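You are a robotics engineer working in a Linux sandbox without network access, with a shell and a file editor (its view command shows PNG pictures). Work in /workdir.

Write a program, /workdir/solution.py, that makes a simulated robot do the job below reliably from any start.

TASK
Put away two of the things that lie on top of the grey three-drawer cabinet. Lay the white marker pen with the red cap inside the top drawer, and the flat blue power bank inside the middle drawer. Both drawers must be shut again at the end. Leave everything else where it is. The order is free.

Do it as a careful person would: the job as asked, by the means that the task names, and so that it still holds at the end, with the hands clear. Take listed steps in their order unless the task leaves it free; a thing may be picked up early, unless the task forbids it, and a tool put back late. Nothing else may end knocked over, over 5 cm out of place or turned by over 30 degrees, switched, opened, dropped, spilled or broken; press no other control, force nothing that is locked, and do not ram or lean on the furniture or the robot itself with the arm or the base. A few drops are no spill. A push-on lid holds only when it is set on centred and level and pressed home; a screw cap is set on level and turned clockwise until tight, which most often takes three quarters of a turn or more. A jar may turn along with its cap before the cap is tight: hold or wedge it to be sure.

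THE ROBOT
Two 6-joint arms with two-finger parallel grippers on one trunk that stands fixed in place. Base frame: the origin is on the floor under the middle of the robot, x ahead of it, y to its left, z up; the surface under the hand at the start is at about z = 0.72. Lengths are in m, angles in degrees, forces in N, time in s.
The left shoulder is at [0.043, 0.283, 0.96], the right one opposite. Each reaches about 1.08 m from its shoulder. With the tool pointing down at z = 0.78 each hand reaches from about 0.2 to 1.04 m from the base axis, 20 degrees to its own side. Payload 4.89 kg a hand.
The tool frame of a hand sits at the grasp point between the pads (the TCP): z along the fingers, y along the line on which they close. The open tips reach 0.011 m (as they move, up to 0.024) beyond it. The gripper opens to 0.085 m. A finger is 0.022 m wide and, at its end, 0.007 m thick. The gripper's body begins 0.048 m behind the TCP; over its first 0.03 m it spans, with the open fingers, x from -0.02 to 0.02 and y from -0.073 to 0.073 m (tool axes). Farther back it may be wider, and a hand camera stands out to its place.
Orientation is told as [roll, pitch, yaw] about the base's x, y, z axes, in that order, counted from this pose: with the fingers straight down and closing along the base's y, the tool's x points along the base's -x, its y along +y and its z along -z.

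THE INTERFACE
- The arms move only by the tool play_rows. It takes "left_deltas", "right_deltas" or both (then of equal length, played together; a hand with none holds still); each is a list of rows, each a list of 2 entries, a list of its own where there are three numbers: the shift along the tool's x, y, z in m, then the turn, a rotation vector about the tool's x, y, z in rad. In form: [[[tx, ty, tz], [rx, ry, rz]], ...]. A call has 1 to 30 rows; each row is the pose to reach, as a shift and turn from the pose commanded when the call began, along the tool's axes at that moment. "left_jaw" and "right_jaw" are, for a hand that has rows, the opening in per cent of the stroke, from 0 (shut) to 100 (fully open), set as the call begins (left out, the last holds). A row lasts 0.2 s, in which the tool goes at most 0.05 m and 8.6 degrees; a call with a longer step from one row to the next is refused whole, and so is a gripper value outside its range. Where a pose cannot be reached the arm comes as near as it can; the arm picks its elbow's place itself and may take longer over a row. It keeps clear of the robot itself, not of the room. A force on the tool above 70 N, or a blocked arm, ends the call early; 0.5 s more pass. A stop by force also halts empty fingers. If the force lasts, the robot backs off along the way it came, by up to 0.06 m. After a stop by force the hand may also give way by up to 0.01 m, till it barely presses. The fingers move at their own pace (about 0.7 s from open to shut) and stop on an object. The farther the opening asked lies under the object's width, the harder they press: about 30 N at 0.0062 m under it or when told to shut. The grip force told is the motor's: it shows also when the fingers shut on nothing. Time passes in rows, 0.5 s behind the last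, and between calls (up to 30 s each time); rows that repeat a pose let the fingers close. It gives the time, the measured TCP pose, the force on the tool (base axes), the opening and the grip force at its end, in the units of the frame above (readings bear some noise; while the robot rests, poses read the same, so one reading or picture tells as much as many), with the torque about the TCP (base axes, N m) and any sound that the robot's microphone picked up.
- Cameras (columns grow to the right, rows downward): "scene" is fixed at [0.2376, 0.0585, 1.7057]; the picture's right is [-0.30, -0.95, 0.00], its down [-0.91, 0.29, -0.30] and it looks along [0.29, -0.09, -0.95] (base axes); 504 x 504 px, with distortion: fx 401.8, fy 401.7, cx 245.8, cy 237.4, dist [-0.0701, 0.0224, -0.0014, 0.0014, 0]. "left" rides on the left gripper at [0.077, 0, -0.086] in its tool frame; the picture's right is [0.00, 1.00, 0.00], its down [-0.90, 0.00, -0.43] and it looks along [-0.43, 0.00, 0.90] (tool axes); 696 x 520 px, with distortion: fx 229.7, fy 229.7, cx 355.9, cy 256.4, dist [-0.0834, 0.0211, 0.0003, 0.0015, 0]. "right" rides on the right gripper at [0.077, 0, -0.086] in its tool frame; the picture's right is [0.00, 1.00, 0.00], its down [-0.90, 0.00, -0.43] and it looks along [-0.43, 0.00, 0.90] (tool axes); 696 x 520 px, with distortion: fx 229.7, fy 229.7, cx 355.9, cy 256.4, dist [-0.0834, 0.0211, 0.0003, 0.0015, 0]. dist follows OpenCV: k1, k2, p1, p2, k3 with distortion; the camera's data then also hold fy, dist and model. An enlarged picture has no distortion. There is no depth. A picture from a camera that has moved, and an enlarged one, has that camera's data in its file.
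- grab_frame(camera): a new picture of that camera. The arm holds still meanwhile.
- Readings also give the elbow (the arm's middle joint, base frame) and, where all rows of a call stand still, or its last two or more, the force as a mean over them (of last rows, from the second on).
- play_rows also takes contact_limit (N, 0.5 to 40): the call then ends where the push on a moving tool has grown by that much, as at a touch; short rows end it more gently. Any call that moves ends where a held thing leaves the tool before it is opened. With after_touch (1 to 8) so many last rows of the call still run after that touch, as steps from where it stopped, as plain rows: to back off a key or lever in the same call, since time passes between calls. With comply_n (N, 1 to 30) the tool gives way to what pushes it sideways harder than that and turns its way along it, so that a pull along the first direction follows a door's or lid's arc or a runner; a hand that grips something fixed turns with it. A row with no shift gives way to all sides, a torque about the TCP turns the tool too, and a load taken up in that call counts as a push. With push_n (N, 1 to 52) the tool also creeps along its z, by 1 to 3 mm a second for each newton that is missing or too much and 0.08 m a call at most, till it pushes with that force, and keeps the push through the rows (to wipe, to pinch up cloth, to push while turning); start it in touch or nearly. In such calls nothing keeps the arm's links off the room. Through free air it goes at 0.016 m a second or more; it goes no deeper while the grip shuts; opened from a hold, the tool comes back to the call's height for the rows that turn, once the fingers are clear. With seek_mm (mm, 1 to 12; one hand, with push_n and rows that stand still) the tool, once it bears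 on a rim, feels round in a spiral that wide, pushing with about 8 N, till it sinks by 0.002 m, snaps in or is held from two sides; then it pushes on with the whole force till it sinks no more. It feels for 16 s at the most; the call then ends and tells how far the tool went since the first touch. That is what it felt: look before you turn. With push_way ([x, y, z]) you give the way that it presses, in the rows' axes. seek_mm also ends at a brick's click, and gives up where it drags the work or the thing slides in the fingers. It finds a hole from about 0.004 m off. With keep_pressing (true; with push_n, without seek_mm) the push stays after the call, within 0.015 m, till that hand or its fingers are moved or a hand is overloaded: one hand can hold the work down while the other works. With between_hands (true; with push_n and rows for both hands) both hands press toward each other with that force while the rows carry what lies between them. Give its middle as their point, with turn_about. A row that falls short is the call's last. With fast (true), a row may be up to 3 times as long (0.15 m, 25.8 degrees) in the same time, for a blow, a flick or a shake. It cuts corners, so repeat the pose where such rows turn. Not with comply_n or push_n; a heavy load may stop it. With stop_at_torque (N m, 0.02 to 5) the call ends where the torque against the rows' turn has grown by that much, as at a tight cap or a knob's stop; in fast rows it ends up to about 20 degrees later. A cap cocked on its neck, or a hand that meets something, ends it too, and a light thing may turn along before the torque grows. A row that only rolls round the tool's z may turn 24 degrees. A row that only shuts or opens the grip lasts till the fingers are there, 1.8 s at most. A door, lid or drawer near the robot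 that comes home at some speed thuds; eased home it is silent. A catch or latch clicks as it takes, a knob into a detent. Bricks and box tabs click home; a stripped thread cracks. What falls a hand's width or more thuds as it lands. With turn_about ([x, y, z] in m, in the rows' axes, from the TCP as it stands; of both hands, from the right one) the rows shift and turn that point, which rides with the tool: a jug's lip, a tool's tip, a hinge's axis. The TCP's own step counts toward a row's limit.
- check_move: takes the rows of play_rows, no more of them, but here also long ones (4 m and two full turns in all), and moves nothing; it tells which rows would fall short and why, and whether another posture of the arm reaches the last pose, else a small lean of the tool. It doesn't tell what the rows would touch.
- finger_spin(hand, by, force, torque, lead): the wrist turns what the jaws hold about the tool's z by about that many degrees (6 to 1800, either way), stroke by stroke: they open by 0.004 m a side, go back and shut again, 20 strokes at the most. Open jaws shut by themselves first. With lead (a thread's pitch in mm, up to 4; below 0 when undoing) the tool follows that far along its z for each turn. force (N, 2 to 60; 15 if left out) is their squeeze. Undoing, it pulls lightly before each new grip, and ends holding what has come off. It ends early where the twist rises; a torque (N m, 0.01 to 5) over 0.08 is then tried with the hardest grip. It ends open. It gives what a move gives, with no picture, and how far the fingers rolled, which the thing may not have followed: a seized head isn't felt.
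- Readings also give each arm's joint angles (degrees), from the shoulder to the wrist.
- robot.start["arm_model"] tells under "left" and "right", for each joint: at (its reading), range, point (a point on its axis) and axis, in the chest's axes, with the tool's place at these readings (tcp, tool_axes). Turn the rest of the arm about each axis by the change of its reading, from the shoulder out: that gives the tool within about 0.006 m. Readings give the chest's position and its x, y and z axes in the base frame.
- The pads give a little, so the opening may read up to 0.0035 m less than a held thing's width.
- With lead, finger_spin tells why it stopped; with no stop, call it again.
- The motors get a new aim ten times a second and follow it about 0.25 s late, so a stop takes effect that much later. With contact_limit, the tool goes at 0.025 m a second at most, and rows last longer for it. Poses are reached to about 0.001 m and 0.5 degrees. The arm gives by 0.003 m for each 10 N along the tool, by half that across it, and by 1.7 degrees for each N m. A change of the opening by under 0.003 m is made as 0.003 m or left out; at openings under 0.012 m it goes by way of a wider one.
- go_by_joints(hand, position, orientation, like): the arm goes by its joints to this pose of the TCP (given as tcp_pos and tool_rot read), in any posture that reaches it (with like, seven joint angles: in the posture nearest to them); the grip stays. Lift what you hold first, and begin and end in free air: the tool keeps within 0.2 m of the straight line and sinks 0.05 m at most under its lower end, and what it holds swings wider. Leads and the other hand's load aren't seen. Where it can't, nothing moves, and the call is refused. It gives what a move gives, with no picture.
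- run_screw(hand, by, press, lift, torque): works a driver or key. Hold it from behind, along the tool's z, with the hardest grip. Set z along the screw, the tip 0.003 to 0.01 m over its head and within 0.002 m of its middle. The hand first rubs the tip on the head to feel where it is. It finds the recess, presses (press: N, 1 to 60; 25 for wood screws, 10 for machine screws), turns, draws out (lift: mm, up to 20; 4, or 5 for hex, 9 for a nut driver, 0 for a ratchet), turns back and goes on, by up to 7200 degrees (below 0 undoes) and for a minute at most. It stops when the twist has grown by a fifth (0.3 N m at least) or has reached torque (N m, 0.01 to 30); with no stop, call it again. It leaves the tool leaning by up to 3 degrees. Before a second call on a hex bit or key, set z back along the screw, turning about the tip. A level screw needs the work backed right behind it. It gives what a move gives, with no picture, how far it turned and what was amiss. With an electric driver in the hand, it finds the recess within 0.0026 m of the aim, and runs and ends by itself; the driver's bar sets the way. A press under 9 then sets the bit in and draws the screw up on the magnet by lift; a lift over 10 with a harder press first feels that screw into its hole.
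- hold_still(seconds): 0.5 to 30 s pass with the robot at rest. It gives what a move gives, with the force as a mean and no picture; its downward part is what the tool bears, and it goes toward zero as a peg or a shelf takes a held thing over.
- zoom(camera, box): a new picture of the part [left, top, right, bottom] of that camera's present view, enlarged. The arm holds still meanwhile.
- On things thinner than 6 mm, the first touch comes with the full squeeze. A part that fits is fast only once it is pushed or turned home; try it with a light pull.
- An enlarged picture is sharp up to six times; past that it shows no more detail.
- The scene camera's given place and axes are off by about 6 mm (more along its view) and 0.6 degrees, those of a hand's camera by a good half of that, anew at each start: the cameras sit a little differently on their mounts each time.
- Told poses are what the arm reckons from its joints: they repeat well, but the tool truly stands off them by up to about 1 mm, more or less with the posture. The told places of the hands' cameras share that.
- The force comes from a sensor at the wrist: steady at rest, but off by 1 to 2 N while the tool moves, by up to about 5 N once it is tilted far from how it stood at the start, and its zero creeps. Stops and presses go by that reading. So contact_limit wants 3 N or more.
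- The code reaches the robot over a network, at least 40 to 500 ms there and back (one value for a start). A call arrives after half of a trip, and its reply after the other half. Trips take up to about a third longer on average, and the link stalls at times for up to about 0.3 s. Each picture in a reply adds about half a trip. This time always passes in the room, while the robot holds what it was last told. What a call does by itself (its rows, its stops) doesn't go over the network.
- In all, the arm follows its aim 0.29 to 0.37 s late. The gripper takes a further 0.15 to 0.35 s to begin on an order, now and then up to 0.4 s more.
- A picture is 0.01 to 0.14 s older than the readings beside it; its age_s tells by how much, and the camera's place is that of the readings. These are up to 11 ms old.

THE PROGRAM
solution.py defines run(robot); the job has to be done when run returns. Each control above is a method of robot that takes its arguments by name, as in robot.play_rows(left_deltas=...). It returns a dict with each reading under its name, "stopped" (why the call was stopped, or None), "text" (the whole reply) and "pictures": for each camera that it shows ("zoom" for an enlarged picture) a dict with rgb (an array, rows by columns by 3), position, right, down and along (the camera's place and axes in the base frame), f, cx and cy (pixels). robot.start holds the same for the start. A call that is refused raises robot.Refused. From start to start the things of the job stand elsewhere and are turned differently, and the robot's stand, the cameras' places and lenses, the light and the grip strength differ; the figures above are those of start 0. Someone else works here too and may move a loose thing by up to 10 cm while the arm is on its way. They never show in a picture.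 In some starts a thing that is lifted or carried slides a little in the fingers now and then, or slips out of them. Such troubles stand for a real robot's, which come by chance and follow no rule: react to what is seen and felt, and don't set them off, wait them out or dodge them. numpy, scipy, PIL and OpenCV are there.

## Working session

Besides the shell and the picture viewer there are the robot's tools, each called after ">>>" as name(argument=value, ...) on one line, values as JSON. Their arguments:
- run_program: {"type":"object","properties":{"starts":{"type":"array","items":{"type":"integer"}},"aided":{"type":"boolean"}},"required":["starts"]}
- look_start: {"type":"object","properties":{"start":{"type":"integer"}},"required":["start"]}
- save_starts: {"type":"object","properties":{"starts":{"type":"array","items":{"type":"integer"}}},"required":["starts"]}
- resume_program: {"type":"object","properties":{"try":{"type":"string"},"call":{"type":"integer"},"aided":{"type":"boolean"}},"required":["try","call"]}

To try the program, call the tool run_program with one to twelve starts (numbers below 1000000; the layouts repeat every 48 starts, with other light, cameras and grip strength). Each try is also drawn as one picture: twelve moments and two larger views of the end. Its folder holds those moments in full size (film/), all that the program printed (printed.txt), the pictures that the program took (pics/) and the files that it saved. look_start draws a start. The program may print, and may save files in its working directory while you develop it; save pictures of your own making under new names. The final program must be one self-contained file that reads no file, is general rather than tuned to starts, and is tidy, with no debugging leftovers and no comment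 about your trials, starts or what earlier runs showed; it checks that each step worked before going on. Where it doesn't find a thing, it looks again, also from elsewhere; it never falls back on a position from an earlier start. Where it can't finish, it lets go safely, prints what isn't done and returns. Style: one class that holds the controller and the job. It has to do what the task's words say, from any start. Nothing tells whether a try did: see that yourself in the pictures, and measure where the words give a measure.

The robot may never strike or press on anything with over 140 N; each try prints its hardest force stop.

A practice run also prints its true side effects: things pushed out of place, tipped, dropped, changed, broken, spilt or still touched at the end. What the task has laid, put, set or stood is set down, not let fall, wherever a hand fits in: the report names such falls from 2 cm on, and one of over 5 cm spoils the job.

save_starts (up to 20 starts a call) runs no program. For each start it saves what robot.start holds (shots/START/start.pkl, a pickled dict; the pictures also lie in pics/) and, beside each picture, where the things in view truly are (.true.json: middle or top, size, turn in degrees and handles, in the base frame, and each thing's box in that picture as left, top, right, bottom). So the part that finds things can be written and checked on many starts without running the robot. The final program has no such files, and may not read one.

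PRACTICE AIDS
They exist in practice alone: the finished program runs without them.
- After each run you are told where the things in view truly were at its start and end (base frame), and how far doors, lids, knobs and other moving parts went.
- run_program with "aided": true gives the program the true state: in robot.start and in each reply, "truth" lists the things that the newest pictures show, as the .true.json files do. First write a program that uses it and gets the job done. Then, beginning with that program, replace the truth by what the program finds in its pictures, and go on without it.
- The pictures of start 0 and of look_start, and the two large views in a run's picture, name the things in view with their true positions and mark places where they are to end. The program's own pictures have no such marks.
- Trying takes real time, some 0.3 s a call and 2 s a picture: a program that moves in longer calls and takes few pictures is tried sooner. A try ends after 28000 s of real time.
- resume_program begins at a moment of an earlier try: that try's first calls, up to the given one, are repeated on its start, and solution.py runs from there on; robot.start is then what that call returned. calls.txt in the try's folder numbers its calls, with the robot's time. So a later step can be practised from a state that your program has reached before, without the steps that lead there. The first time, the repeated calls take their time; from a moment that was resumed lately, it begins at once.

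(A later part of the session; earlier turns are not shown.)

```bash
cd /workdir; ls; ls dev runs; cat dev/common.py dev/kin.py dev/cab1.py dev/mini.py
```

```text
dev
pics
runs
shots
solution.py
start0
dev:
cab1.py
common.py
e1.py
e2.py
f1.py
hands.png
kin.py
m.png
mini.py
mont.py
r3.py
rect.png
rect.py
rect2.py
scenes0.png
scenes1.png
scenes2.png
scenes3.png

runs:
004_start0
005_start0
005_start2
005_start5
005_start9
import pickle, json, numpy as np, cv2
def load(i):
    s=pickle.load(open(f'/workdir/shots/{i}/start.pkl','rb'))
    T={}
    for c in ('scene','left','right'):
        for t in json.load(open(f'/workdir/shots/{i}/pics/000_{c}.true.json'))['things']:
            T[t['name']]=t
    return s,T
def project(p,X):
    X=np.asarray(X,float)-p['position']
    z=X@p['along']; zz=np.maximum(z,1e-3)
    x=X@p['right']/zz; y=X@p['down']/zz
    d=p.get('dist')
    ok=(z>0.02)
    if d is not None:
        r2=x*x+y*y; ok&=r2<5
        k=1+d[0]*r2+d[1]*r2*r2+d[4]*r2**3
        x,y=x*k+2*d[2]*x*y+d[3]*(r2+2*x*x), y*k+d[2]*(r2+2*y*y)+2*d[3]*x*y
    u=p['f']*x+p['cx']; v=p.get('fy',p['f'])*y+p['cy']
    H,W=p['rgb'].shape[:2]
    ok&=(u>=0)&(u<=W-1)&(v>=0)&(v<=H-1)
    return u,v,ok
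def warp(p,X):
    u,v,ok=project(p,X)
    im=cv2.remap(p['rgb'],u.astype(np.float32),v.astype(np.float32),cv2.INTER_LINEAR)
    im[~ok]=0
    return im,ok
def cabframe(T):
    d=T['top gear cabinet drawer']; a=np.array(d['axis'],float); a/=np.linalg.norm(a)
    o=np.array(d['handles'][0]); o[2]=0
    return o,np.array([a,np.cross([0,0,1],a),[0,0,1]]).T
import numpy as np
from scipy.spatial.transform import Rotation as Rot
Z=np.array([0,0,1.])
SIDE={'left':1,'right':-1}
L1,L2,OFF,L3,LT=.425,.392,.134,.1,.242
def base(h): return np.array([.06,SIDE[h]*.42,.96])
def fk(h,q):
    s=SIDE[h]; q=np.radians(np.asarray(q,float)); q1,q2,q4,q5,q6,q7=[q[...,i,None] for i in range(6)]
    psi=-s*q1; er=np.concatenate([np.cos(psi),np.sin(psi),0*psi],-1); n=-s*np.cross(Z,er)
    d=lambda a: np.sin(a)*er+np.cos(a)*Z
    a3=q2+q4-q5+np.pi/2
    W=base(h)+L1*d(q2)+L2*d(q2+q4)+OFF*n+L3*d(a3)
    z=np.sin(q6)*d(a3+np.pi/2)+np.cos(q6)*n
    x=-d(a3)*np.cos(q7)+s*np.cross(z,d(a3))*np.sin(q7)
    return W+LT*z,np.stack([x,np.cross(z,x),z],-1)
def ik(h,P,R):
    s=SIDE[h]; z=R[...,2]; x=R[...,0]; W=P-LT*z-base(h)
    rho=np.hypot(W[...,0],W[...,1]); ok=rho>OFF
    psi=np.arctan2(W[...,1],W[...,0])+s*np.arcsin(np.minimum(OFF/rho,1))
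    er=np.stack([np.cos(psi),np.sin(psi),0*psi],-1); n=-s*np.cross(Z,er)
    q6=np.arccos(np.clip((z*n).sum(-1),-1,1))
    a3=np.arctan2((z*er).sum(-1),z[...,2])-np.pi/2
    r=(W*er).sum(-1)-L3*np.sin(a3); hh=W[...,2]-L3*np.cos(a3)
    c=(r*r+hh*hh-L1**2-L2**2)/(2*L1*L2); ok&=abs(c)<1
    q4=np.arccos(np.clip(c,-1,1)); q2=np.arctan2(r,hh)-np.arctan2(L2*np.sin(q4),L1+L2*np.cos(q4))
    q5=(q2+q4+np.pi/2-a3+np.radians(76))%(2*np.pi)-np.radians(76)
    d3=np.sin(a3)[...,None]*er+np.cos(a3)[...,None]*Z
    q7=np.arctan2(s*(x*np.cross(z,d3)).sum(-1),-(x*d3).sum(-1))
    return np.degrees(np.stack([-s*psi,q2,q4,q5,q6,q7],-1)),ok
R0=np.diag([-1.,1,-1])
def rpy2R(r): return Rot.from_euler('xyz',r,degrees=True).as_matrix()@R0
def tool(z,x):
    z=z/np.linalg.norm(z,axis=-1,keepdims=True); x=x-z*(x*z).sum(-1,keepdims=True); x=x/np.linalg.norm(x,axis=-1,keepdims=True)
    return np.stack([x,np.cross(z,x),z],-1)
from common import *
from kin import *
from scipy import ndimage
import time,sys
TOP=.72; U0,U1,HW=-.587,-.036,.23
def edges(p):
    g=np.log(p['rgb'].astype(np.float32)+12); g=cv2.GaussianBlur(g,(0,0),1.0)
    return g
def rough(pics):
    res=.005; n=400
    ax=(np.arange(n)-n/2)*res
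    A,B=np.meshgrid(ax,ax,indexing='ij')
    c0=np.array([.7,0,TOP])
    flat=[]
    for p in pics:
        u,v,ok=project(p,c0+np.stack([A,B,0*A],-1))
        g=cv2.remap(edges(p),u.astype(np.float32),v.astype(np.float32),cv2.INTER_LINEAR)
        gx=cv2.Sobel(g,-1,0,1)/8; gy=cv2.Sobel(g,-1,1,0)/8
        ok=cv2.erode(ok.astype(np.uint8),np.ones((5,5)))>0
        J=np.stack([(gx*gx-gy*gy).sum(-1),(2*gx*gy).sum(-1)],-1)/((gx*gx+gy*gy).sum(-1)+3*.02**2)[...,None]
        flat.append(J*ok[...,None])
    out=[]
    a=round((U1-U0)/2/res); b=round(HW/res)
    for yaw in np.arange(0,180,1.5):
        M=cv2.getRotationMatrix2D((n/2,n/2),-yaw,1)
        tot=0
        for J in flat:
            e=cv2.warpAffine(J[...,0]*np.cos(np.radians(2*yaw))+J[...,1]*np.sin(np.radians(2*yaw)),M,(n,n)).astype(np.float32)
            eu=ndimage.maximum_filter1d(cv2.blur(e,(2*b,1)),5,axis=0); ev=ndimage.maximum_filter1d(cv2.blur(-e,(1,2*a)),5,axis=1)
            tot=tot+np.stack([np.roll(eu,a,0),np.roll(eu,-a,0),np.roll(ev,b,1),np.roll(ev,-b,1)]).clip(0)
        s=cv2.GaussianBlur(np.sqrt(tot).mean(0),(0,0),1)
        i,j=np.unravel_index(s.argmax(),s.shape)
        c,sn=np.cos(np.radians(yaw)),np.sin(np.radians(yaw))
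        ctr=c0[:2]+np.array([c,sn])*ax[i]+np.array([-sn,c])*ax[j]
        out.append((s[i,j],yaw,ctr))
    return out
if __name__=='__main__':
  for i in range(48):
    s,T=load(i); o,R=cabframe(T); t=time.time()
    out=rough(list(s['pictures'].values()))
    ty=np.degrees(np.arctan2(R[1,0],R[0,0])); tc=(o+R[:,0]*(U0+U1)/2)[:2]
    good=[x for x in out if abs((x[1]-ty+90)%180-90)<8 and np.linalg.norm(x[2]-tc)<.05]; bad=[x for x in out if not any(x is g for g in good)]
    g=max(good,key=lambda x:x[0]) if good else (0,0,tc*0); bb=max(bad,key=lambda x:x[0])
    print(i,f'{g[0]:.2f} {bb[0]:.2f}',(g[1]-ty+90)%180-90,np.round((g[2]-tc)@R[:2,:2],3),'bad',(bb[1]-ty+90)%180-90,np.round(bb[2]-tc,2),f'{time.time()-t:.1f}s')
import pickle
np.set_printoptions(precision=4,suppress=True,linewidth=200)
class M:
    def __init__(s,robot):
        s.r=robot; s.last=robot.start; s.n=0; s.T={}; s.cmd={}
        s.note(robot.start)
        for h in SIDE: s.cmd[h]=s.pose(h)
    def note(s,o):
        if 'left_tcp_pos' in o: s.last=o
        t=o.get('truth') or []
        if isinstance(t,dict): t=t.get('things',[])
        for a in t: s.T[a['name']]=a
    def pose(s,h): return np.array(s.last[h+'_tcp_pos']),rpy2R(s.last[h+'_tool_rot'])
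    def go(s,h,P,R=None,jaw=None,step=.045,hold=0,**kw):
        P0,R0_=s.cmd[h]
        if R is None: R=R0_
        rv=Rot.from_matrix(R0_.T@R).as_rotvec(); d=R0_.T@(P-P0)
        n=max(1,int(np.ceil(max(np.linalg.norm(d)/step,np.degrees(np.linalg.norm(rv))/8))))
        if n+hold>30:
            s.go(h,(P+P0)/2,R0_@Rot.from_rotvec(rv/2).as_matrix(),jaw,step,**kw); return s.go(h,P,R,jaw,step,hold,**kw)
        rows=[[(d*min(k,n)/n).tolist(),(rv*min(k,n)/n).tolist()] for k in range(1,n+1+hold)]
        a={h+'_deltas':rows}
        if jaw is not None: a[h+'_jaw']=jaw
        o=s.r.play_rows(**a,**kw); s.note(o)
        s.cmd[h]=(P,R) if not (o['stopped'] or kw.get('comply_n') or kw.get('push_n')) else s.pose(h)
        Pm,Rm=s.pose(h)
        print('go',h,P,'t',o['time_s'],'err',Pm-P,np.degrees(Rot.from_matrix(R.T@Rm).magnitude()).round(2),'F',o[h+'_contact_force'],'w',o[h+'_width'],o[h+'_grip_force'],'q',o[h+'_joint angles'],o['stopped'],list(o['pictures']))
        extra=[l for l in o['text'].split('\n') if not l.startswith(('left_','right_','chest','time_s'))]
        if extra: print('   TEXT',extra)
        return o
    def pic(s,c,box=None):
        o=s.r.grab_frame(camera=c) if box is None else s.r.zoom(camera=c,box=box)
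        s.note(o)
        p=list(o['pictures'].values())[0]
        print('pic',s.n,c,list(o['pictures']),p['rgb'].shape,{k:v for k,v in p.items() if k!='rgb'},[k for k in o if k!='pictures'][:5])
        pickle.dump(p,open(f'p{s.n}.pkl','wb')); s.n+=1
        return p
    def cab(s):
        d=s.T['top gear cabinet drawer']; a=np.array(d['axis'],float); a/=np.linalg.norm(a)
        o=np.array(d['handles'][0])-a*d['now']; o[2]=0
        return o,a,np.cross(Z,a)
```

```bash
cd /workdir; cat dev/rect2.py dev/f1.py dev/mont.py; cat dev/e2.py; ls shots/0 shots/0/pics; cat runs/005_start9/printed.txt | head -80
```

```text
from common import *
def ticks(M,ar,br,res,step=.05):
    for t in np.arange(np.ceil(ar[0]/step)*step,ar[1],step):
        x=int(round((t-ar[0])/res)); cv2.line(M,(x,0),(x,8),(255,255,0)); cv2.putText(M,f'{t:.2f}',(x-14,22),0,.35,(255,255,0))
    for t in np.arange(np.ceil(br[0]/step)*step,br[1],step):
        y=int(round((t-br[0])/res)); cv2.line(M,(0,y),(8,y),(255,255,0)); cv2.putText(M,f'{t:.2f}',(10,y+4),0,.35,(255,255,0))
    return M
def grid(kind,val,ar,br,res):
    a=np.arange(ar[0],ar[1]-1e-9,res); b=np.arange(br[0],br[1]-1e-9,res)
    A,B=np.meshgrid(a,b); C=np.full_like(A,val)
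    return {'z':np.stack([B,A,C],-1),'u':np.stack([C,A,B],-1),'v':np.stack([A,C,B],-1)}[kind]
if __name__=='__main__':
    out=[]
    for z in (.797,.72):
        P=grid('z',z,(-.7,.7),(-.3,.4),.002); st=[]
        for i in (3,7,11,15,17,22,24,36,39,46,47,21,18,12):
            s,T=load(i); im,ok=warp(s['pictures']['scene'],P); im=im.astype(np.float32); im[~ok]=np.nan; st.append(im)
        M=cv2.convertScaleAbs(np.nan_to_num(np.nanmedian(st,0)),alpha=2.2); out.append(ticks(M,(-.7,.7),(-.3,.4),.002,.1))
    cv2.imwrite('m.png',np.hstack(out)[...,::-1])
from common import *
from kin import *
ims=[]
for i,h in ((0,'left'),(0,'right'),(3,'left'),(3,'right'),(14,'left'),(16,'right'),(45,'left'),(45,'right')):
    s,T=load(i); p=s['pictures'][h]; P=np.array(s[h+'_tcp_pos']); R=rpy2R(s[h+'_tool_rot'])
    k=3; x0,y0=190,265
    im=cv2.resize(p['rgb'][y0:y0+160,x0:x0+330],None,fx=k,fy=k,interpolation=cv2.INTER_CUBIC); im=(255*(im/255.)**.6).astype(np.uint8)
    w=s[h+'_width']/2
    for sg in (1,-1):
        for x in (-.011,.011):
            for y in (w,w+.007):
                for z in (.011,-.0265):
                    u,v,ok=project(p,P+R@np.array([x,sg*y,z])); cv2.circle(im,(int((u-x0+.5)*k),int((v-y0+.5)*k)),2,(255,0,0),-1)
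    ims.append(im)
cv2.imwrite('m.png',np.vstack([np.hstack(ims[j:j+2]) for j in range(0,8,2)])[...,::-1])
import sys,cv2,numpy as np,pickle
def mont(files,out,cols=3,scale=1):
    ims=[]
    for f in files:
        im=pickle.load(open(f,'rb'))['rgb'][...,::-1].copy() if f.endswith('pkl') else cv2.imread(f)
        c=np.zeros((520,696,3),np.uint8); k=min(520/im.shape[0],696/im.shape[1]); im=cv2.resize(im,None,fx=k,fy=k); im=im[:520,:696]; c[:im.shape[0],:im.shape[1]]=im
        cv2.putText(c,f.split('/')[-1],(5,512),0,.7,(0,255,255),2); ims.append(c)
    while len(ims)%cols: ims.append(ims[0]*0)
    M=np.vstack([np.hstack(ims[j:j+cols]) for j in range(0,len(ims),cols)])
    cv2.imwrite(out,cv2.resize(M,None,fx=scale,fy=scale,interpolation=cv2.INTER_AREA))
if __name__=='__main__': mont(sys.argv[3:],'/workdir/dev/m.png',int(sys.argv[1]),float(sys.argv[2]))
def run(robot):
    m=M(robot); o,u,v=m.cab()
    th=np.radians(50); z=-u*np.sin(th)-Z*np.cos(th); R=tool(z,v)
    home=m.cmd['right']
    for hz,pull in ((.623,.32),(.441,.32)):
        H=o+Z*hz
        m.go('left',o+u*.15+Z*.85,R,jaw=50)
        m.go('left',H-z*.1,R)
        m.go('left',H,R)
        m.go('left',H,R,jaw=0,hold=5)
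        m.go('left',H+u*.03,R,step=.005)
        m.go('left',H+u*pull,R,step=.02)
        for k,(uu,vv) in enumerate(((.10,.15),(.12,-.1),(.18,0.03))):
            m.go('right',o+u*uu+v*vv+Z*.8,tool(-Z+v*(-.1,.45,.1)[k],v))
            m.pic('right',[130,20,560,340])
        if FIRST:
            P=o+u*.19+v*(-.01 if hz>.6 else .0)
            if hz>.6:
                m.go('right',P+Z*.75,tool(-Z,v),jaw=0)
                m.go('right',P+Z*.62)
                m.go('right',P+Z*.52,step=.005,contact_limit=4); m.pic('scene')
                m.go('right',P+Z*.8,jaw=100)
        m.go('right',*home)
        m.go('left',H+u*.02,R,step=.02)
        m.go('left',H-u*.01,R,step=.004,contact_limit=12)
        m.go('left',m.cmd['left'][0],R,jaw=50,hold=5)
        m.go('left',H-z*.16,R)
    print(m.T)
FIRST=True
shots/0:
pics
start.pkl

shots/0/pics:
000_left.json
000_left.png
000_left.true.json
000_right.json
000_right.png
000_right.true.json
000_scene.json
000_scene.png
000_scene.true.json
go left [0.5639 0.1431 0.85  ] t 2.5 err [ 0.0001 -0.0003 -0.0001] 0.22 F [0.4, 0.1, -0.8] w 0.0432 0.1 q [2.0, 31.1, 0.0, 136.7, 208.9, 58.7, 58.8] None []
   TEXT ["left joints allow a turn about the tool's z of: [230.0, -110.0]"]
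go left [0.6158 0.0912 0.6873] t 4.0 err [-0.0009  0.0004  0.    ] 0.22 F [0.3, 0.6, -0.7] w 0.0432 0.1 q [8.3, 61.0, 0.0, 118.4, 223.0, 62.7, 64.2] None []
   TEXT ["left joints allow a turn about the tool's z of: [240.0, -110.0]"]
go left [0.67  0.037 0.623] t 5.2 err [-0.0001 -0.0005  0.0006] 0.24 F [0.3, 0.3, -0.7] w 0.0432 0.2 q [13.4, 71.2, 0.0, 101.2, 217.7, 66.3, 68.2] None []
   TEXT ["left joints allow a turn about the tool's z of: [240.0, -100.0]"]
go left [0.67  0.037 0.623] t 7.7 err [-0.0006  0.      0.    ] 0.14 F [0.0, 0.7, -0.6] w 0.0112 25.0 q [13.4, 71.4, 0.0, 101.2, 218.1, 66.3, 68.4] None []
   TEXT ["left joints allow a turn about the tool's z of: [240.0, -100.0]"]
go left [0.6488 0.0582 0.623 ] t 9.6 err [ 0.0009 -0.0012 -0.0001] 0.1 F [3.6, -3.5, -1.4] w 0.0112 24.8 q [11.7, 70.9, 0.0, 105.6, 221.6, 65.1, 67.1] None []
   TEXT ["left joints allow a turn about the tool's z of: [240.0, -100.0]"]
go left [0.4437 0.2633 0.623 ] t 12.9 err [ 0.0327 -0.0334 -0.0001] 0.22 F [1.6, -4.1, -0.7] w 0.0112 25.0 q [-15.8, 80.2, 0.0, 138.8, 249.2, 47.9, 41.0] None []
   TEXT ["left hand out of reach, approached as far as the arm can: row 13 (row 13: the arm would meet the robot's body; short by 0.007 m and 0.0 degrees)", "left joints allow a turn about the tool's z of: [210.0, -130.0]"]
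go right [0.4932 0.0016 0.8   ] t 15.1 err [-0.0008  0.0002 -0.0002] 0.15 F [-0.4, -0.3, 1.0] w 0.0851 0.1 q [30.9, 29.7, 0.0, 109.8, 145.0, 88.7, -13.9] None []
   TEXT ["right joints allow a turn about the tool's z of: [190.0, -160.0]"]
pic 0 right ['zoom'] (517, 696, 3) {'position': array([ 0.433 , -0.059 ,  0.8775]), 'right': array([-0.7055,  0.7087,  0.0011]), 'down': array([0.6069, 0.6033, 0.5175]), 'along': array([ 0.3661,  0.3657, -0.8557]), 'f': 341.3, 'cx': 367.4, 'cy': 382.9, 'age_s': 0.024} ['stopped', 'text', '1.49 times; it has an f, cx and cy of its own', 'truth']
go right [0.6559 0.1926 0.8   ] t 17.3 err [-0.018  -0.0204  0.0002] 3.43 F [-0.9, 0.1, 1.3] w 0.0851 0.0 q [37.2, 80.3, 0.0, 5.3, 65.0, 92.8, -7.1] None []
   TEXT ['right hand out of reach, approached as far as the arm can: row 6 (row 6: joint 3 at its end (1 is at the shoulder); short by 0.027 m and 3.0 degrees)', "right joints allow a turn about the tool's z of: [180.0, -160.0]"]
pic 1 right ['zoom'] (517, 696, 3) {'position': array([0.6087, 0.1427, 0.9079]), 'right': array([-0.7048,  0.7094, -0.002 ]), 'down': array([0.7069, 0.7024, 0.0828]), 'along': array([ 0.06  ,  0.057 , -0.9966]), 'f': 341.3, 'cx': 367.4, 'cy': 382.9, 'age_s': 0.021} ['stopped', 'text', '1.49 times; it has an f, cx and cy of its own', 'truth']
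go right [0.5215 0.1431 0.8   ] t 19.4 err [-0.0178 -0.0205 -0.0071] 3.42 F [-0.4, -0.7, 0.3] w 0.0851 0.1 q [39.7, 42.2, 0.0, 84.9, 124.7, 90.1, -5.1] None []
   TEXT ["right joints allow a turn about the tool's z of: [180.0, -170.0]"]
pic 2 right ['zoom'] (517, 696, 3) {'position': array([0.4523, 0.0701, 0.8817]), 'right': array([-0.7045,  0.7097,  0.0028]), 'down': array([0.6535, 0.6472, 0.3926]), 'along': array([ 0.2767,  0.2784, -0.9198]), 'f': 341.3, 'cx': 367.4, 'cy': 382.9, 'age_s': 0.037} ['stopped', 'text', '1.49 times; it has an f, cx and cy of its own', 'truth']
go right [0.5427 0.1784 0.75  ] t 21.2 err [-0.0152 -0.0187 -0.005 ] 3.3 F [0.0, 0.3, 0.1] w 0.0 20.3 q [40.6, 49.3, 0.0, 81.6, 134.2, 89.7, -4.2] None []
   TEXT ["right joints allow a turn about the tool's z of: [180.0, -170.0]"]
go right [0.5427 0.1784 0.62  ] t 22.6 err [-0.0004 -0.0127  0.0346] 4.05 F [-0.5, -2.9, 2.6] w 0.0 20.2 q [39.8, 59.1, 0.0, 78.2, 141.1, 88.3, -5.1] stopped in row 3 (left hand): the arm was blocked (forearm on the robot's body); the commanded pose is now the measured one []
   TEXT ["right joints allow a turn about the tool's z of: [180.0, -170.0]", 'the left forearm leant on something, up to 172 N', 'hardest press of base, trunk or arm so far: 145 N', 'stops so far: 1', "stopped in row 3 (left hand): the arm was blocked (forearm on the robot's body); the commanded pose is now the measured one"]
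go right [0.5427 0.1784 0.52  ] t 23.6 err [ 0.0001 -0.0127  0.1351] 0.58 F [-0.4, -0.3, 0.8] w 0.0 20.2 q [39.9, 59.1, 0.0, 78.4, 141.5, 88.7, -5.0] stopped in row 2 (right hand): the force on the tool changed by as much as was asked; the commanded pose now lies on the row's line, as far along as the tool got []
   TEXT ["right joints allow a turn about the tool's z of: [180.0, -170.0]", 'the left forearm leant on something, up to 39 N', 'hardest press of base, trunk or arm so far: 145 N', 'stops so far: 1', "stopped in row 2 (right hand): the force on the tool changed by as much as was asked; the commanded pose now lies on the row's line, as far along as the tool got"]
pic 3 scene ['scene'] (504, 504, 3) {'position': array([0.4562, 0.3105, 1.7143]), 'right': array([-0.8622, -0.5066,  0.    ]), 'down': array([-0.4921,  0.8377, -0.2369]), 'along': array([ 0.12  , -0.2042, -0.9715]), 'f': 524.3, 'cx': 245.8, 'cy': 237.4, 'fy': 524.2, 'dist': array([-0.0701,  0.0224, -0.0014,  0.0014,  0.    ]), 'model': 'radial', 'age_s': 0.043} ['stopped', 'text', 'taken', 'truth']
go right [0.5427 0.1784 0.8   ] t 25.2 err [-0.0002  0.0015  0.0003] 0.42 F [-0.3, -0.4, -0.1] w 0.0851 0.0 q [40.9, 47.3, 0.0, 75.7, 126.9, 89.2, -4.0] None []
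   TEXT ["right joints allow a turn about the tool's z of: [170.0, -170.0]", 'the left forearm leant on something, up to 28 N', 'hardest press of base, trunk or arm so far: 145 N', 'stops so far: 1']
go right [ 0.7074 -0.2156  0.9361] t 28.1 err [-0.003   0.0012  0.0035] 0.41 F [0.2, 0.4, 0.8] w 0.0851 0.0 q [6.4, 28.3, 0.0, 84.6, 113.1, 90.3, 6.6] None []
   TEXT ["right joints allow a turn about the tool's z of: [160.0, -180.0]", 'the left forearm leant on something, up to 38 N', 'hardest press of base, trunk or arm so far: 145 N', 'stops so far: 1']
go left [0.6559 0.0511 0.623 ] t 32.0 err [ 0.0249 -0.0212 -0.0096] 0.51 F [-17.2, 19.7, -10.3] w 0.0134 17.8 q [14.0, 72.7, 0.0, 98.1, 216.0, 67.1, 68.8] None []
   TEXT ["left joints allow a turn about the tool's z of: [240.0, -100.0]", 'the left forearm leant on something, up to 7 N', 'heard: click', 'hardest press of base, trunk or arm so far: 145 N', 'stops so far: 1']
go left [0.6771 0.0299 0.623 ] t 33.1 err [ 0.0036  0.0001 -0.0105] 0.42 F [-4.0, 3.0, -0.9] w 0.0115 19.0 q [13.9, 72.8, 0.0, 98.1, 216.0, 66.9, 68.8] stopped in row 3 (left hand): the force on the tool changed by as much as was asked; the commanded pose now lies on the row's line, as far along as the tool got []
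   TEXT ["left joints allow a turn about the tool's z of: [240.0, -100.0]", 'hardest press of base, trunk or arm so far: 145 N', 'stops so far: 1', "stopped in row 3 (left hand): the force on the tool changed by as much as was asked; the commanded pose now lies on the row's line, as far along as the tool got"]
go left [0.6807 0.03   0.6125] t 35.8 err [ 0.0009 -0.0005 -0.0003] 0.3 F [-1.8, 2.4, -2.9] w 0.0445 0.0 q [13.9, 73.1, 0.0, 97.8, 216.4, 66.7, 69.0] None []
   TEXT ["left joints allow a turn about the tool's z of: [240.0, -100.0]", 'hardest press of base, trunk or arm so far: 145 N', 'stops so far: 1']
go left [0.5833 0.1237 0.7258] t 37.3 err [ 0.0014 -0.0009  0.0004] 0.25 F [0.6, 0.1, -1.4] w 0.0429 0.0 q [4.6, 54.7, 0.0, 127.6, 224.7, 60.3, 61.7] None []
   TEXT ["left joints allow a turn about the tool's z of: [230.0, -110.0]", 'hardest press of base, trunk or arm so far: 145 N', 'stops so far: 1']
go left [0.5639 0.1431 0.85  ] t 38.5 err [ 0.0007 -0.0006  0.0003] 0.28 F [0.6, 0.2, -1.6] w 0.0429 0.1 q [1.9, 31.2, 0.0, 136.7, 208.9, 58.4, 59.3] None []
   TEXT ["left joints allow a turn about the tool's z of: [230.0, -110.0]", 'hardest press of base, trunk or arm so far: 145 N', 'stops so far: 1']
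go left [0.6158 0.0912 0.5053] t 40.8 err [-0.     -0.0006 -0.0001] 0.32 F [0.4, 0.5, -0.6] w 0.0429 0.0 q [8.3, 87.2, 0.0, 99.8, 230.7, 62.6, 64.6] None []
   TEXT ["left joints allow a turn about the tool's z of: [240.0, -110.0]", 'hardest press of base, trunk or arm so far: 145 N', 'stops so far: 1']
go left [0.67  0.037 0.441] t 42.1 err [ 0.0005 -0.0007  0.0005] 0.3 F [0.4, 0.1, -0.7] w 0.0429 0.2 q [13.4, 95.9, 0.0, 79.4, 220.7, 66.2, 68.6] None []
   TEXT ["left joints allow a turn about the tool's z of: [240.0, -100.0]", 'hardest press of base, trunk or arm so far: 145 N', 'stops so far: 1']
go left [0.67  0.037 0.441] t 44.5 err [-0.0004  0.     -0.0004] 0.2 F [-1.4, 1.9, -0.6] w 0.0112 25.0 q [13.4, 96.0, 0.0, 79.5, 220.8, 66.3, 68.5] None []
   TEXT ["left joints allow a turn about the tool's z of: [240.0, -100.0]", 'hardest press of base, trunk or arm so far: 145 N', 'stops so far: 1']
go left [0.6488 0.0582 0.441 ] t 46.4 err [ 0.0006 -0.0013 -0.0005] 0.14 F [3.7, -1.9, -1.0] w 0.0112 25.0 q [11.7, 95.8, 0.0, 83.9, 224.6, 65.0, 67.2] None []
   TEXT ["left joints allow a turn about the tool's z of: [240.0, -100.0]", 'hardest press of base, trunk or arm so far: 145 N', 'stops so far: 1']
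go left [0.4437 0.2633 0.441 ] t 50.1 err [ 0.0007 -0.0017 -0.0003] 0.3 F [4.4, -2.0, -0.9] w 0.0112 24.9 q [-25.8, 107.5, 0.0, 118.4, 247.2, 43.4, 28.3] None []
   TEXT ["left joints allow a turn about the tool's z of: [200.0, -140.0]", 'hardest press of base, trunk or arm so far: 145 N', 'stops so far: 1']
go right [0.4932 0.0016 0.8   ] t 52.4 err [-0.002   0.0019  0.0015] 0.52 F [0.6, -0.3, 0.3] w 0.0851 0.1 q [31.3, 29.5, 0.0, 109.8, 145.0, 89.1, -13.5] None []
   TEXT ["right joints allow a turn about the tool's z of: [180.0, -160.0]", 'hardest press of base, trunk or arm so far: 145 N', 'stops so far: 1']
pic 4 right ['zoom'] (517, 696, 3) {'position': array([ 0.431 , -0.0568,  0.8794]), 'right': array([-0.7042,  0.71  , -0.0069]), 'down': array([0.6045, 0.6047, 0.5186]), 'along': array([ 0.3724,  0.3611, -0.855 ]), 'f': 341.3, 'cx': 367.4, 'cy': 382.9, 'age_s': 0.03} ['stopped', 'text', '1.49 times; it has an f, cx and cy of its own', 'truth']
go right [0.6559 0.1926 0.8   ] t 54.6 err [-0.0193 -0.0194  0.0006] 3.36 F [-0.8, -0.3, 0.6] w 0.0851 0.0 q [37.4, 80.9, 0.0, 4.0, 64.2, 93.1, -6.8] None []
   TEXT ['right hand out of reach, approached as far as the arm can: row 6 (row 6: joint 3 at its end (1 is at the shoulder); short by 0.027 m and 3.0 degrees)', "right joints allow a turn about the tool's z of: [180.0, -160.0]", 'hardest press of base, trunk or arm so far: 145 N', 'stops so far: 1']
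pic 5 right ['zoom'] (517, 696, 3) {'position': array([0.6071, 0.1444, 0.908 ]), 'right': array([-0.7051,  0.7091, -0.0071]), 'down': array([0.7065, 0.7033, 0.0796]), 'along': array([ 0.0615,  0.0511, -0.9968]), 'f': 341.3, 'cx': 367.4, 'cy': 382.9, 'age_s': 0.036} ['stopped', 'text', '1.49 times; it has an f, cx and cy of its own', 'truth']
go right [0.5215 0.1431 0.8   ] t 56.6 err [-0.0196 -0.0195 -0.0062] 3.44 F [-0.3, -0.2, 0.4] w 0.0851 0.1 q [40.1, 42.1, 0.0, 85.0, 124.8, 90.5, -4.7] None []
   TEXT ["right joints allow a turn about the tool's z of: [180.0, -170.0]", 'hardest press of base, trunk or arm so far: 145 N', 'stops so far: 1']
pic 6 right ['zoom'] (517, 696, 3) {'position': array([0.4499, 0.0717, 0.8824]), 'right': array([-0.7036,  0.7106, -0.0044]), 'down': array([0.6521, 0.6481, 0.3933]), 'along': array([ 0.2823,  0.2739, -0.9194]), 'f': 341.3, 'cx': 367.4, 'cy': 382.9, 'age_s': 0.029} ['stopped', 'text', '1.49 times; it has an f, cx and cy of its own', 'truth']
go right [ 0.7074 -0.2156  0.9361] t 59.4 err [-0.0257 -0.0245 -0.0108] 3.35 F [0.5, 0.8, -0.7] w 0.0851 0.0 q [3.4, 24.3, 0.0, 93.9, 120.8, 88.0, 3.8] None []
   TEXT ["right joints allow a turn about the tool's z of: [170.0, -170.0]", 'hardest press of base, trunk or arm so far: 145 N', 'stops so far: 1']
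go left [0.6559 0.0511 0.441 ] t 63.3 err [ 0.     -0.0008 -0.0004] 0.14 F [-1.6, -0.8, -0.9] w 0.0115 24.9 q [12.3, 95.8, 0.0, 82.5, 223.4, 65.5, 67.7] None []
   TEXT ["left joints allow a turn about the tool's z of: [240.0, -100.0]", 'hardest press of base, trunk or arm so far: 145 N', 'stops so far: 1']
go left [0.6771 0.0299 0.441 ] t 65.5 err [-0.0076  0.0071 -0.0003] 0.22 F [-1.5, 1.1, -0.9] w 0.0112 24.8 q [13.4, 95.9, 0.0, 79.6, 220.8, 66.3, 68.5] stopped in row 8 (left hand): the force on the tool changed by as much as was asked; the commanded pose now lies on the row's line, as far along as the tool got []
   TEXT ["left joints allow a turn about the tool's z of: [240.0, -100.0]", 'heard: click', 'hardest press of base, trunk or arm so far: 145 N', 'stops so far: 1', "stopped in row 8 (left hand): the force on the tool changed by as much as was asked; the commanded pose now lies on the row's line, as far along as the tool got"]
go left [0.6695 0.037  0.4407] t 67.4 err [-0.0002 -0.0001  0.0011] 0.32 F [0.2, 0.3, -1.7] w 0.0432 0.1 q [13.5, 95.9, 0.0, 79.6, 221.2, 66.6, 68.3] None []
   TEXT ["left joints allow a turn about the tool's z of: [240.0, -100.0]", 'hardest press of base, trunk or arm so far: 145 N', 'stops so far: 1']
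go left [0.5833 0.1237 0.5438] t 69.0 err [-0.0006 -0.0001  0.0007] 0.42 F [0.5, 0.1, -1.0] w 0.0432 0.1 q [4.6, 82.8, 0.0, 110.8, 236.2, 60.4, 61.2] None []
   TEXT ["left joints allow a turn about the tool's z of: [230.0, -110.0]", 'hardest press of base, trunk or arm so far: 145 N', 'stops so far: 1']
{'top gear cabinet drawer': {'name': 'top gear cabinet drawer', 'centre': [0.838, -0.13, 0.606], 'handles': [[0.67, 0.037, 0.623]], 'moves': 'slides', 'axis': [-0.71, 0.71, 0.0], 'now': -0.0, 'shut_open': [0.0, 0.455]}, 'marker pen': {'name': 'marker pen', 'centre': [0.909, -0.271, 0.593], 'size': [0.135, 0.02, 0.018], 'yaw': -102.0, 'tilt': 0, 'foot_top_z': [0.584, 0.602]}, 'middle gear cabinet drawer': {'name': 'middle gear cabinet drawer', 'centre': [0.834, -0.127, 0.408], 'handles': [[0.67, 0.037, 0.441]], 'moves': 'slides', 'axis': [-0.71, 0.71, 0.0], 'now': -0.0, 'shut_open': [0.0, 0.455]}, 'power bank': {'name': 'power bank', 'centre': [0.993, -0.098, 0.728], 'size': [0.068, 0.14, 0.016], 'yaw': 129.0, 'tilt': 0, 'foot_top_z': [0.72, 0.736]}, 'torch': {'name': 'torch', 'centre': [0.793, -0.25, 0.742], 'size': [0.167, 0.044, 0.044], 'yaw': -129.0, 'tilt': 0, 'foot_top_z': [0.72, 0.764], 'handles': [[0.807, -0.231, 0.738]]}, 'masking tape': {'name': 'masking tape', 'centre': [0.895, 0.001, 0.732], 'size': [0.112, 0.112, 0.025], 'yaw': -136.0, 'tilt': 0, 'foot_top_z': [0.72, 0.745]}, 'highlighter': {'name': 'highlighter', 'centre': [0.991, -0.41, 0.728], 'size': [0.122, 0.017, 0.017], 'yaw': -107.0, 'tilt': 0, 'foot_top_z': [0.72, 0.737]}, 'top gear cabinet drawer inside': {'name': 'top gear cabinet drawer inside', 'top': [0.685, 0.022, 0.584], 'size': [0.371, 0.466], 'yaw': -135.0}, 'sticky notes': {'name': 'sticky notes', 'centre': [0.838, -0.015, 0.589], 'size': [0.076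, 0.076, 0.01], 'yaw': -145.0, 'tilt': 0, 'foot_top_z': [0.584, 0.594]}, 'stubby screwdriver': {'name': 'stubby screwdriver', 'centre': [0.752, -0.151, 0.6], 'size': [0.095, 0.036, 0.033], 'yaw': -120.0, 'tilt': 0, 'foot_top_z': [0.584, 0.617], 'handles': [[0.765, -0.129, 0.6]]}, 'bottom gear cabinet drawer': {'name': 'bottom gear cabinet drawer', 'centre': [0.833, -0.126, 0.145], 'handles': [[0.67, 0.037, 0.186]], 'moves': 'slides', 'axis': [-0.71, 0.71, 0.0], 'now': 0.0, 'shut_open': [0.0, 0.455]}, 'middle gear cabinet drawer inside': {'name': 'middle gear cabinet drawer inside', 'top': [0.657, 0.05, 0.365], 'size': [0.371, 0.466], 'yaw': -135.0}, 'block battery': {'name': 'block battery', 'centre': [0.858, -0.004, 0.389], 'size': [0.026, 0.018, 0.048], 'yaw': -105.0, 'tilt': 0, 'foot_top_z': [0.365, 0.414]}, 'coiled cable': {'name': 'coiled cable', 'centre': [0.793, -0.136, 0.372], 'size': [0.112, 0.069, 0.014], 'yaw': -140.0, 'tilt': 0, 'foot_top_z': [0.365, 0.379]}, 'aa battery': {'name': 'aa battery', 'centre': [0.849, -0.251, 0.372], 'size': [0.05, 0.014, 0.015], 'yaw': -134.0, 'tilt': 0, 'foot_top_z': [0.365, 0.38]}, 'battery pack': {'name': 'battery pack', 'centre': [1.021, -0.228, 0.428], 'size': [0.085, 0.019, 0.125], 'yaw': -146.0, 'tilt': 0, 'foot_top_z': [0.365, 0.49]}}
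```

```bash
cd /workdir; python3 dev/mont.py 3 0.9 shots/0/pics/000_scene.png shots/0/pics/000_left.png shots/0/pics/000_right.png runs/004_start0/p4.pkl runs/004_start0/p11.pkl runs/004_start0/p14.pkl runs/005_start9/p0.pkl runs/005_start9/p4.pkl runs/005_start9/p6.pkl; cat shots/0/pics/000_scene.true.json | head -c 3000
```

```text
{"time_s": 0.0, "things": [{"name": "top gear cabinet drawer", "centre": [0.802, -0.165, 0.606], "handles": [[0.634, 0.002, 0.623]], "moves": "slides", "axis": [-0.71, 0.71, 0.0], "now": 0.0, "shut_open": [0.0, 0.455], "box": [157, 165, 305, 250]}, {"name": "marker pen", "centre": [0.843, -0.283, 0.729], "size": [0.135, 0.02, 0.018], "yaw": -134.0, "tilt": 0, "foot_top_z": [0.72, 0.738], "box": [273, 100, 319, 123]}, {"name": "middle gear cabinet drawer", "centre": [0.799, -0.162, 0.408], "handles": [[0.634, 0.002, 0.441]], "moves": "slides", "axis": [-0.71, 0.71, 0.0], "now": 0.0, "shut_open": [0.0, 0.455], "box": [167, 186, 299, 267]}, {"name": "power bank", "centre": [1.011, -0.152, 0.728], "size": [0.068, 0.14, 0.016], "yaw": -132.0, "tilt": 0, "foot_top_z": [0.72, 0.736], "box": [215, 56, 254, 100]}, {"name": "torch", "centre": [0.738, -0.266, 0.742], "size": [0.167, 0.044, 0.044], "yaw": -129.0, "tilt": 0, "foot_top_z": [0.72, 0.764], "handles": [[0.752, -0.247, 0.738]], "box": [274, 130, 335, 159]}, {"name": "highlighter", "centre": [0.937, -0.426, 0.728], "size": [0.122, 0.017, 0.017], "yaw": -107.0, "tilt": 0, "foot_top_z": [0.72, 0.737], "box": [309, 71, 352, 77]}]}
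```

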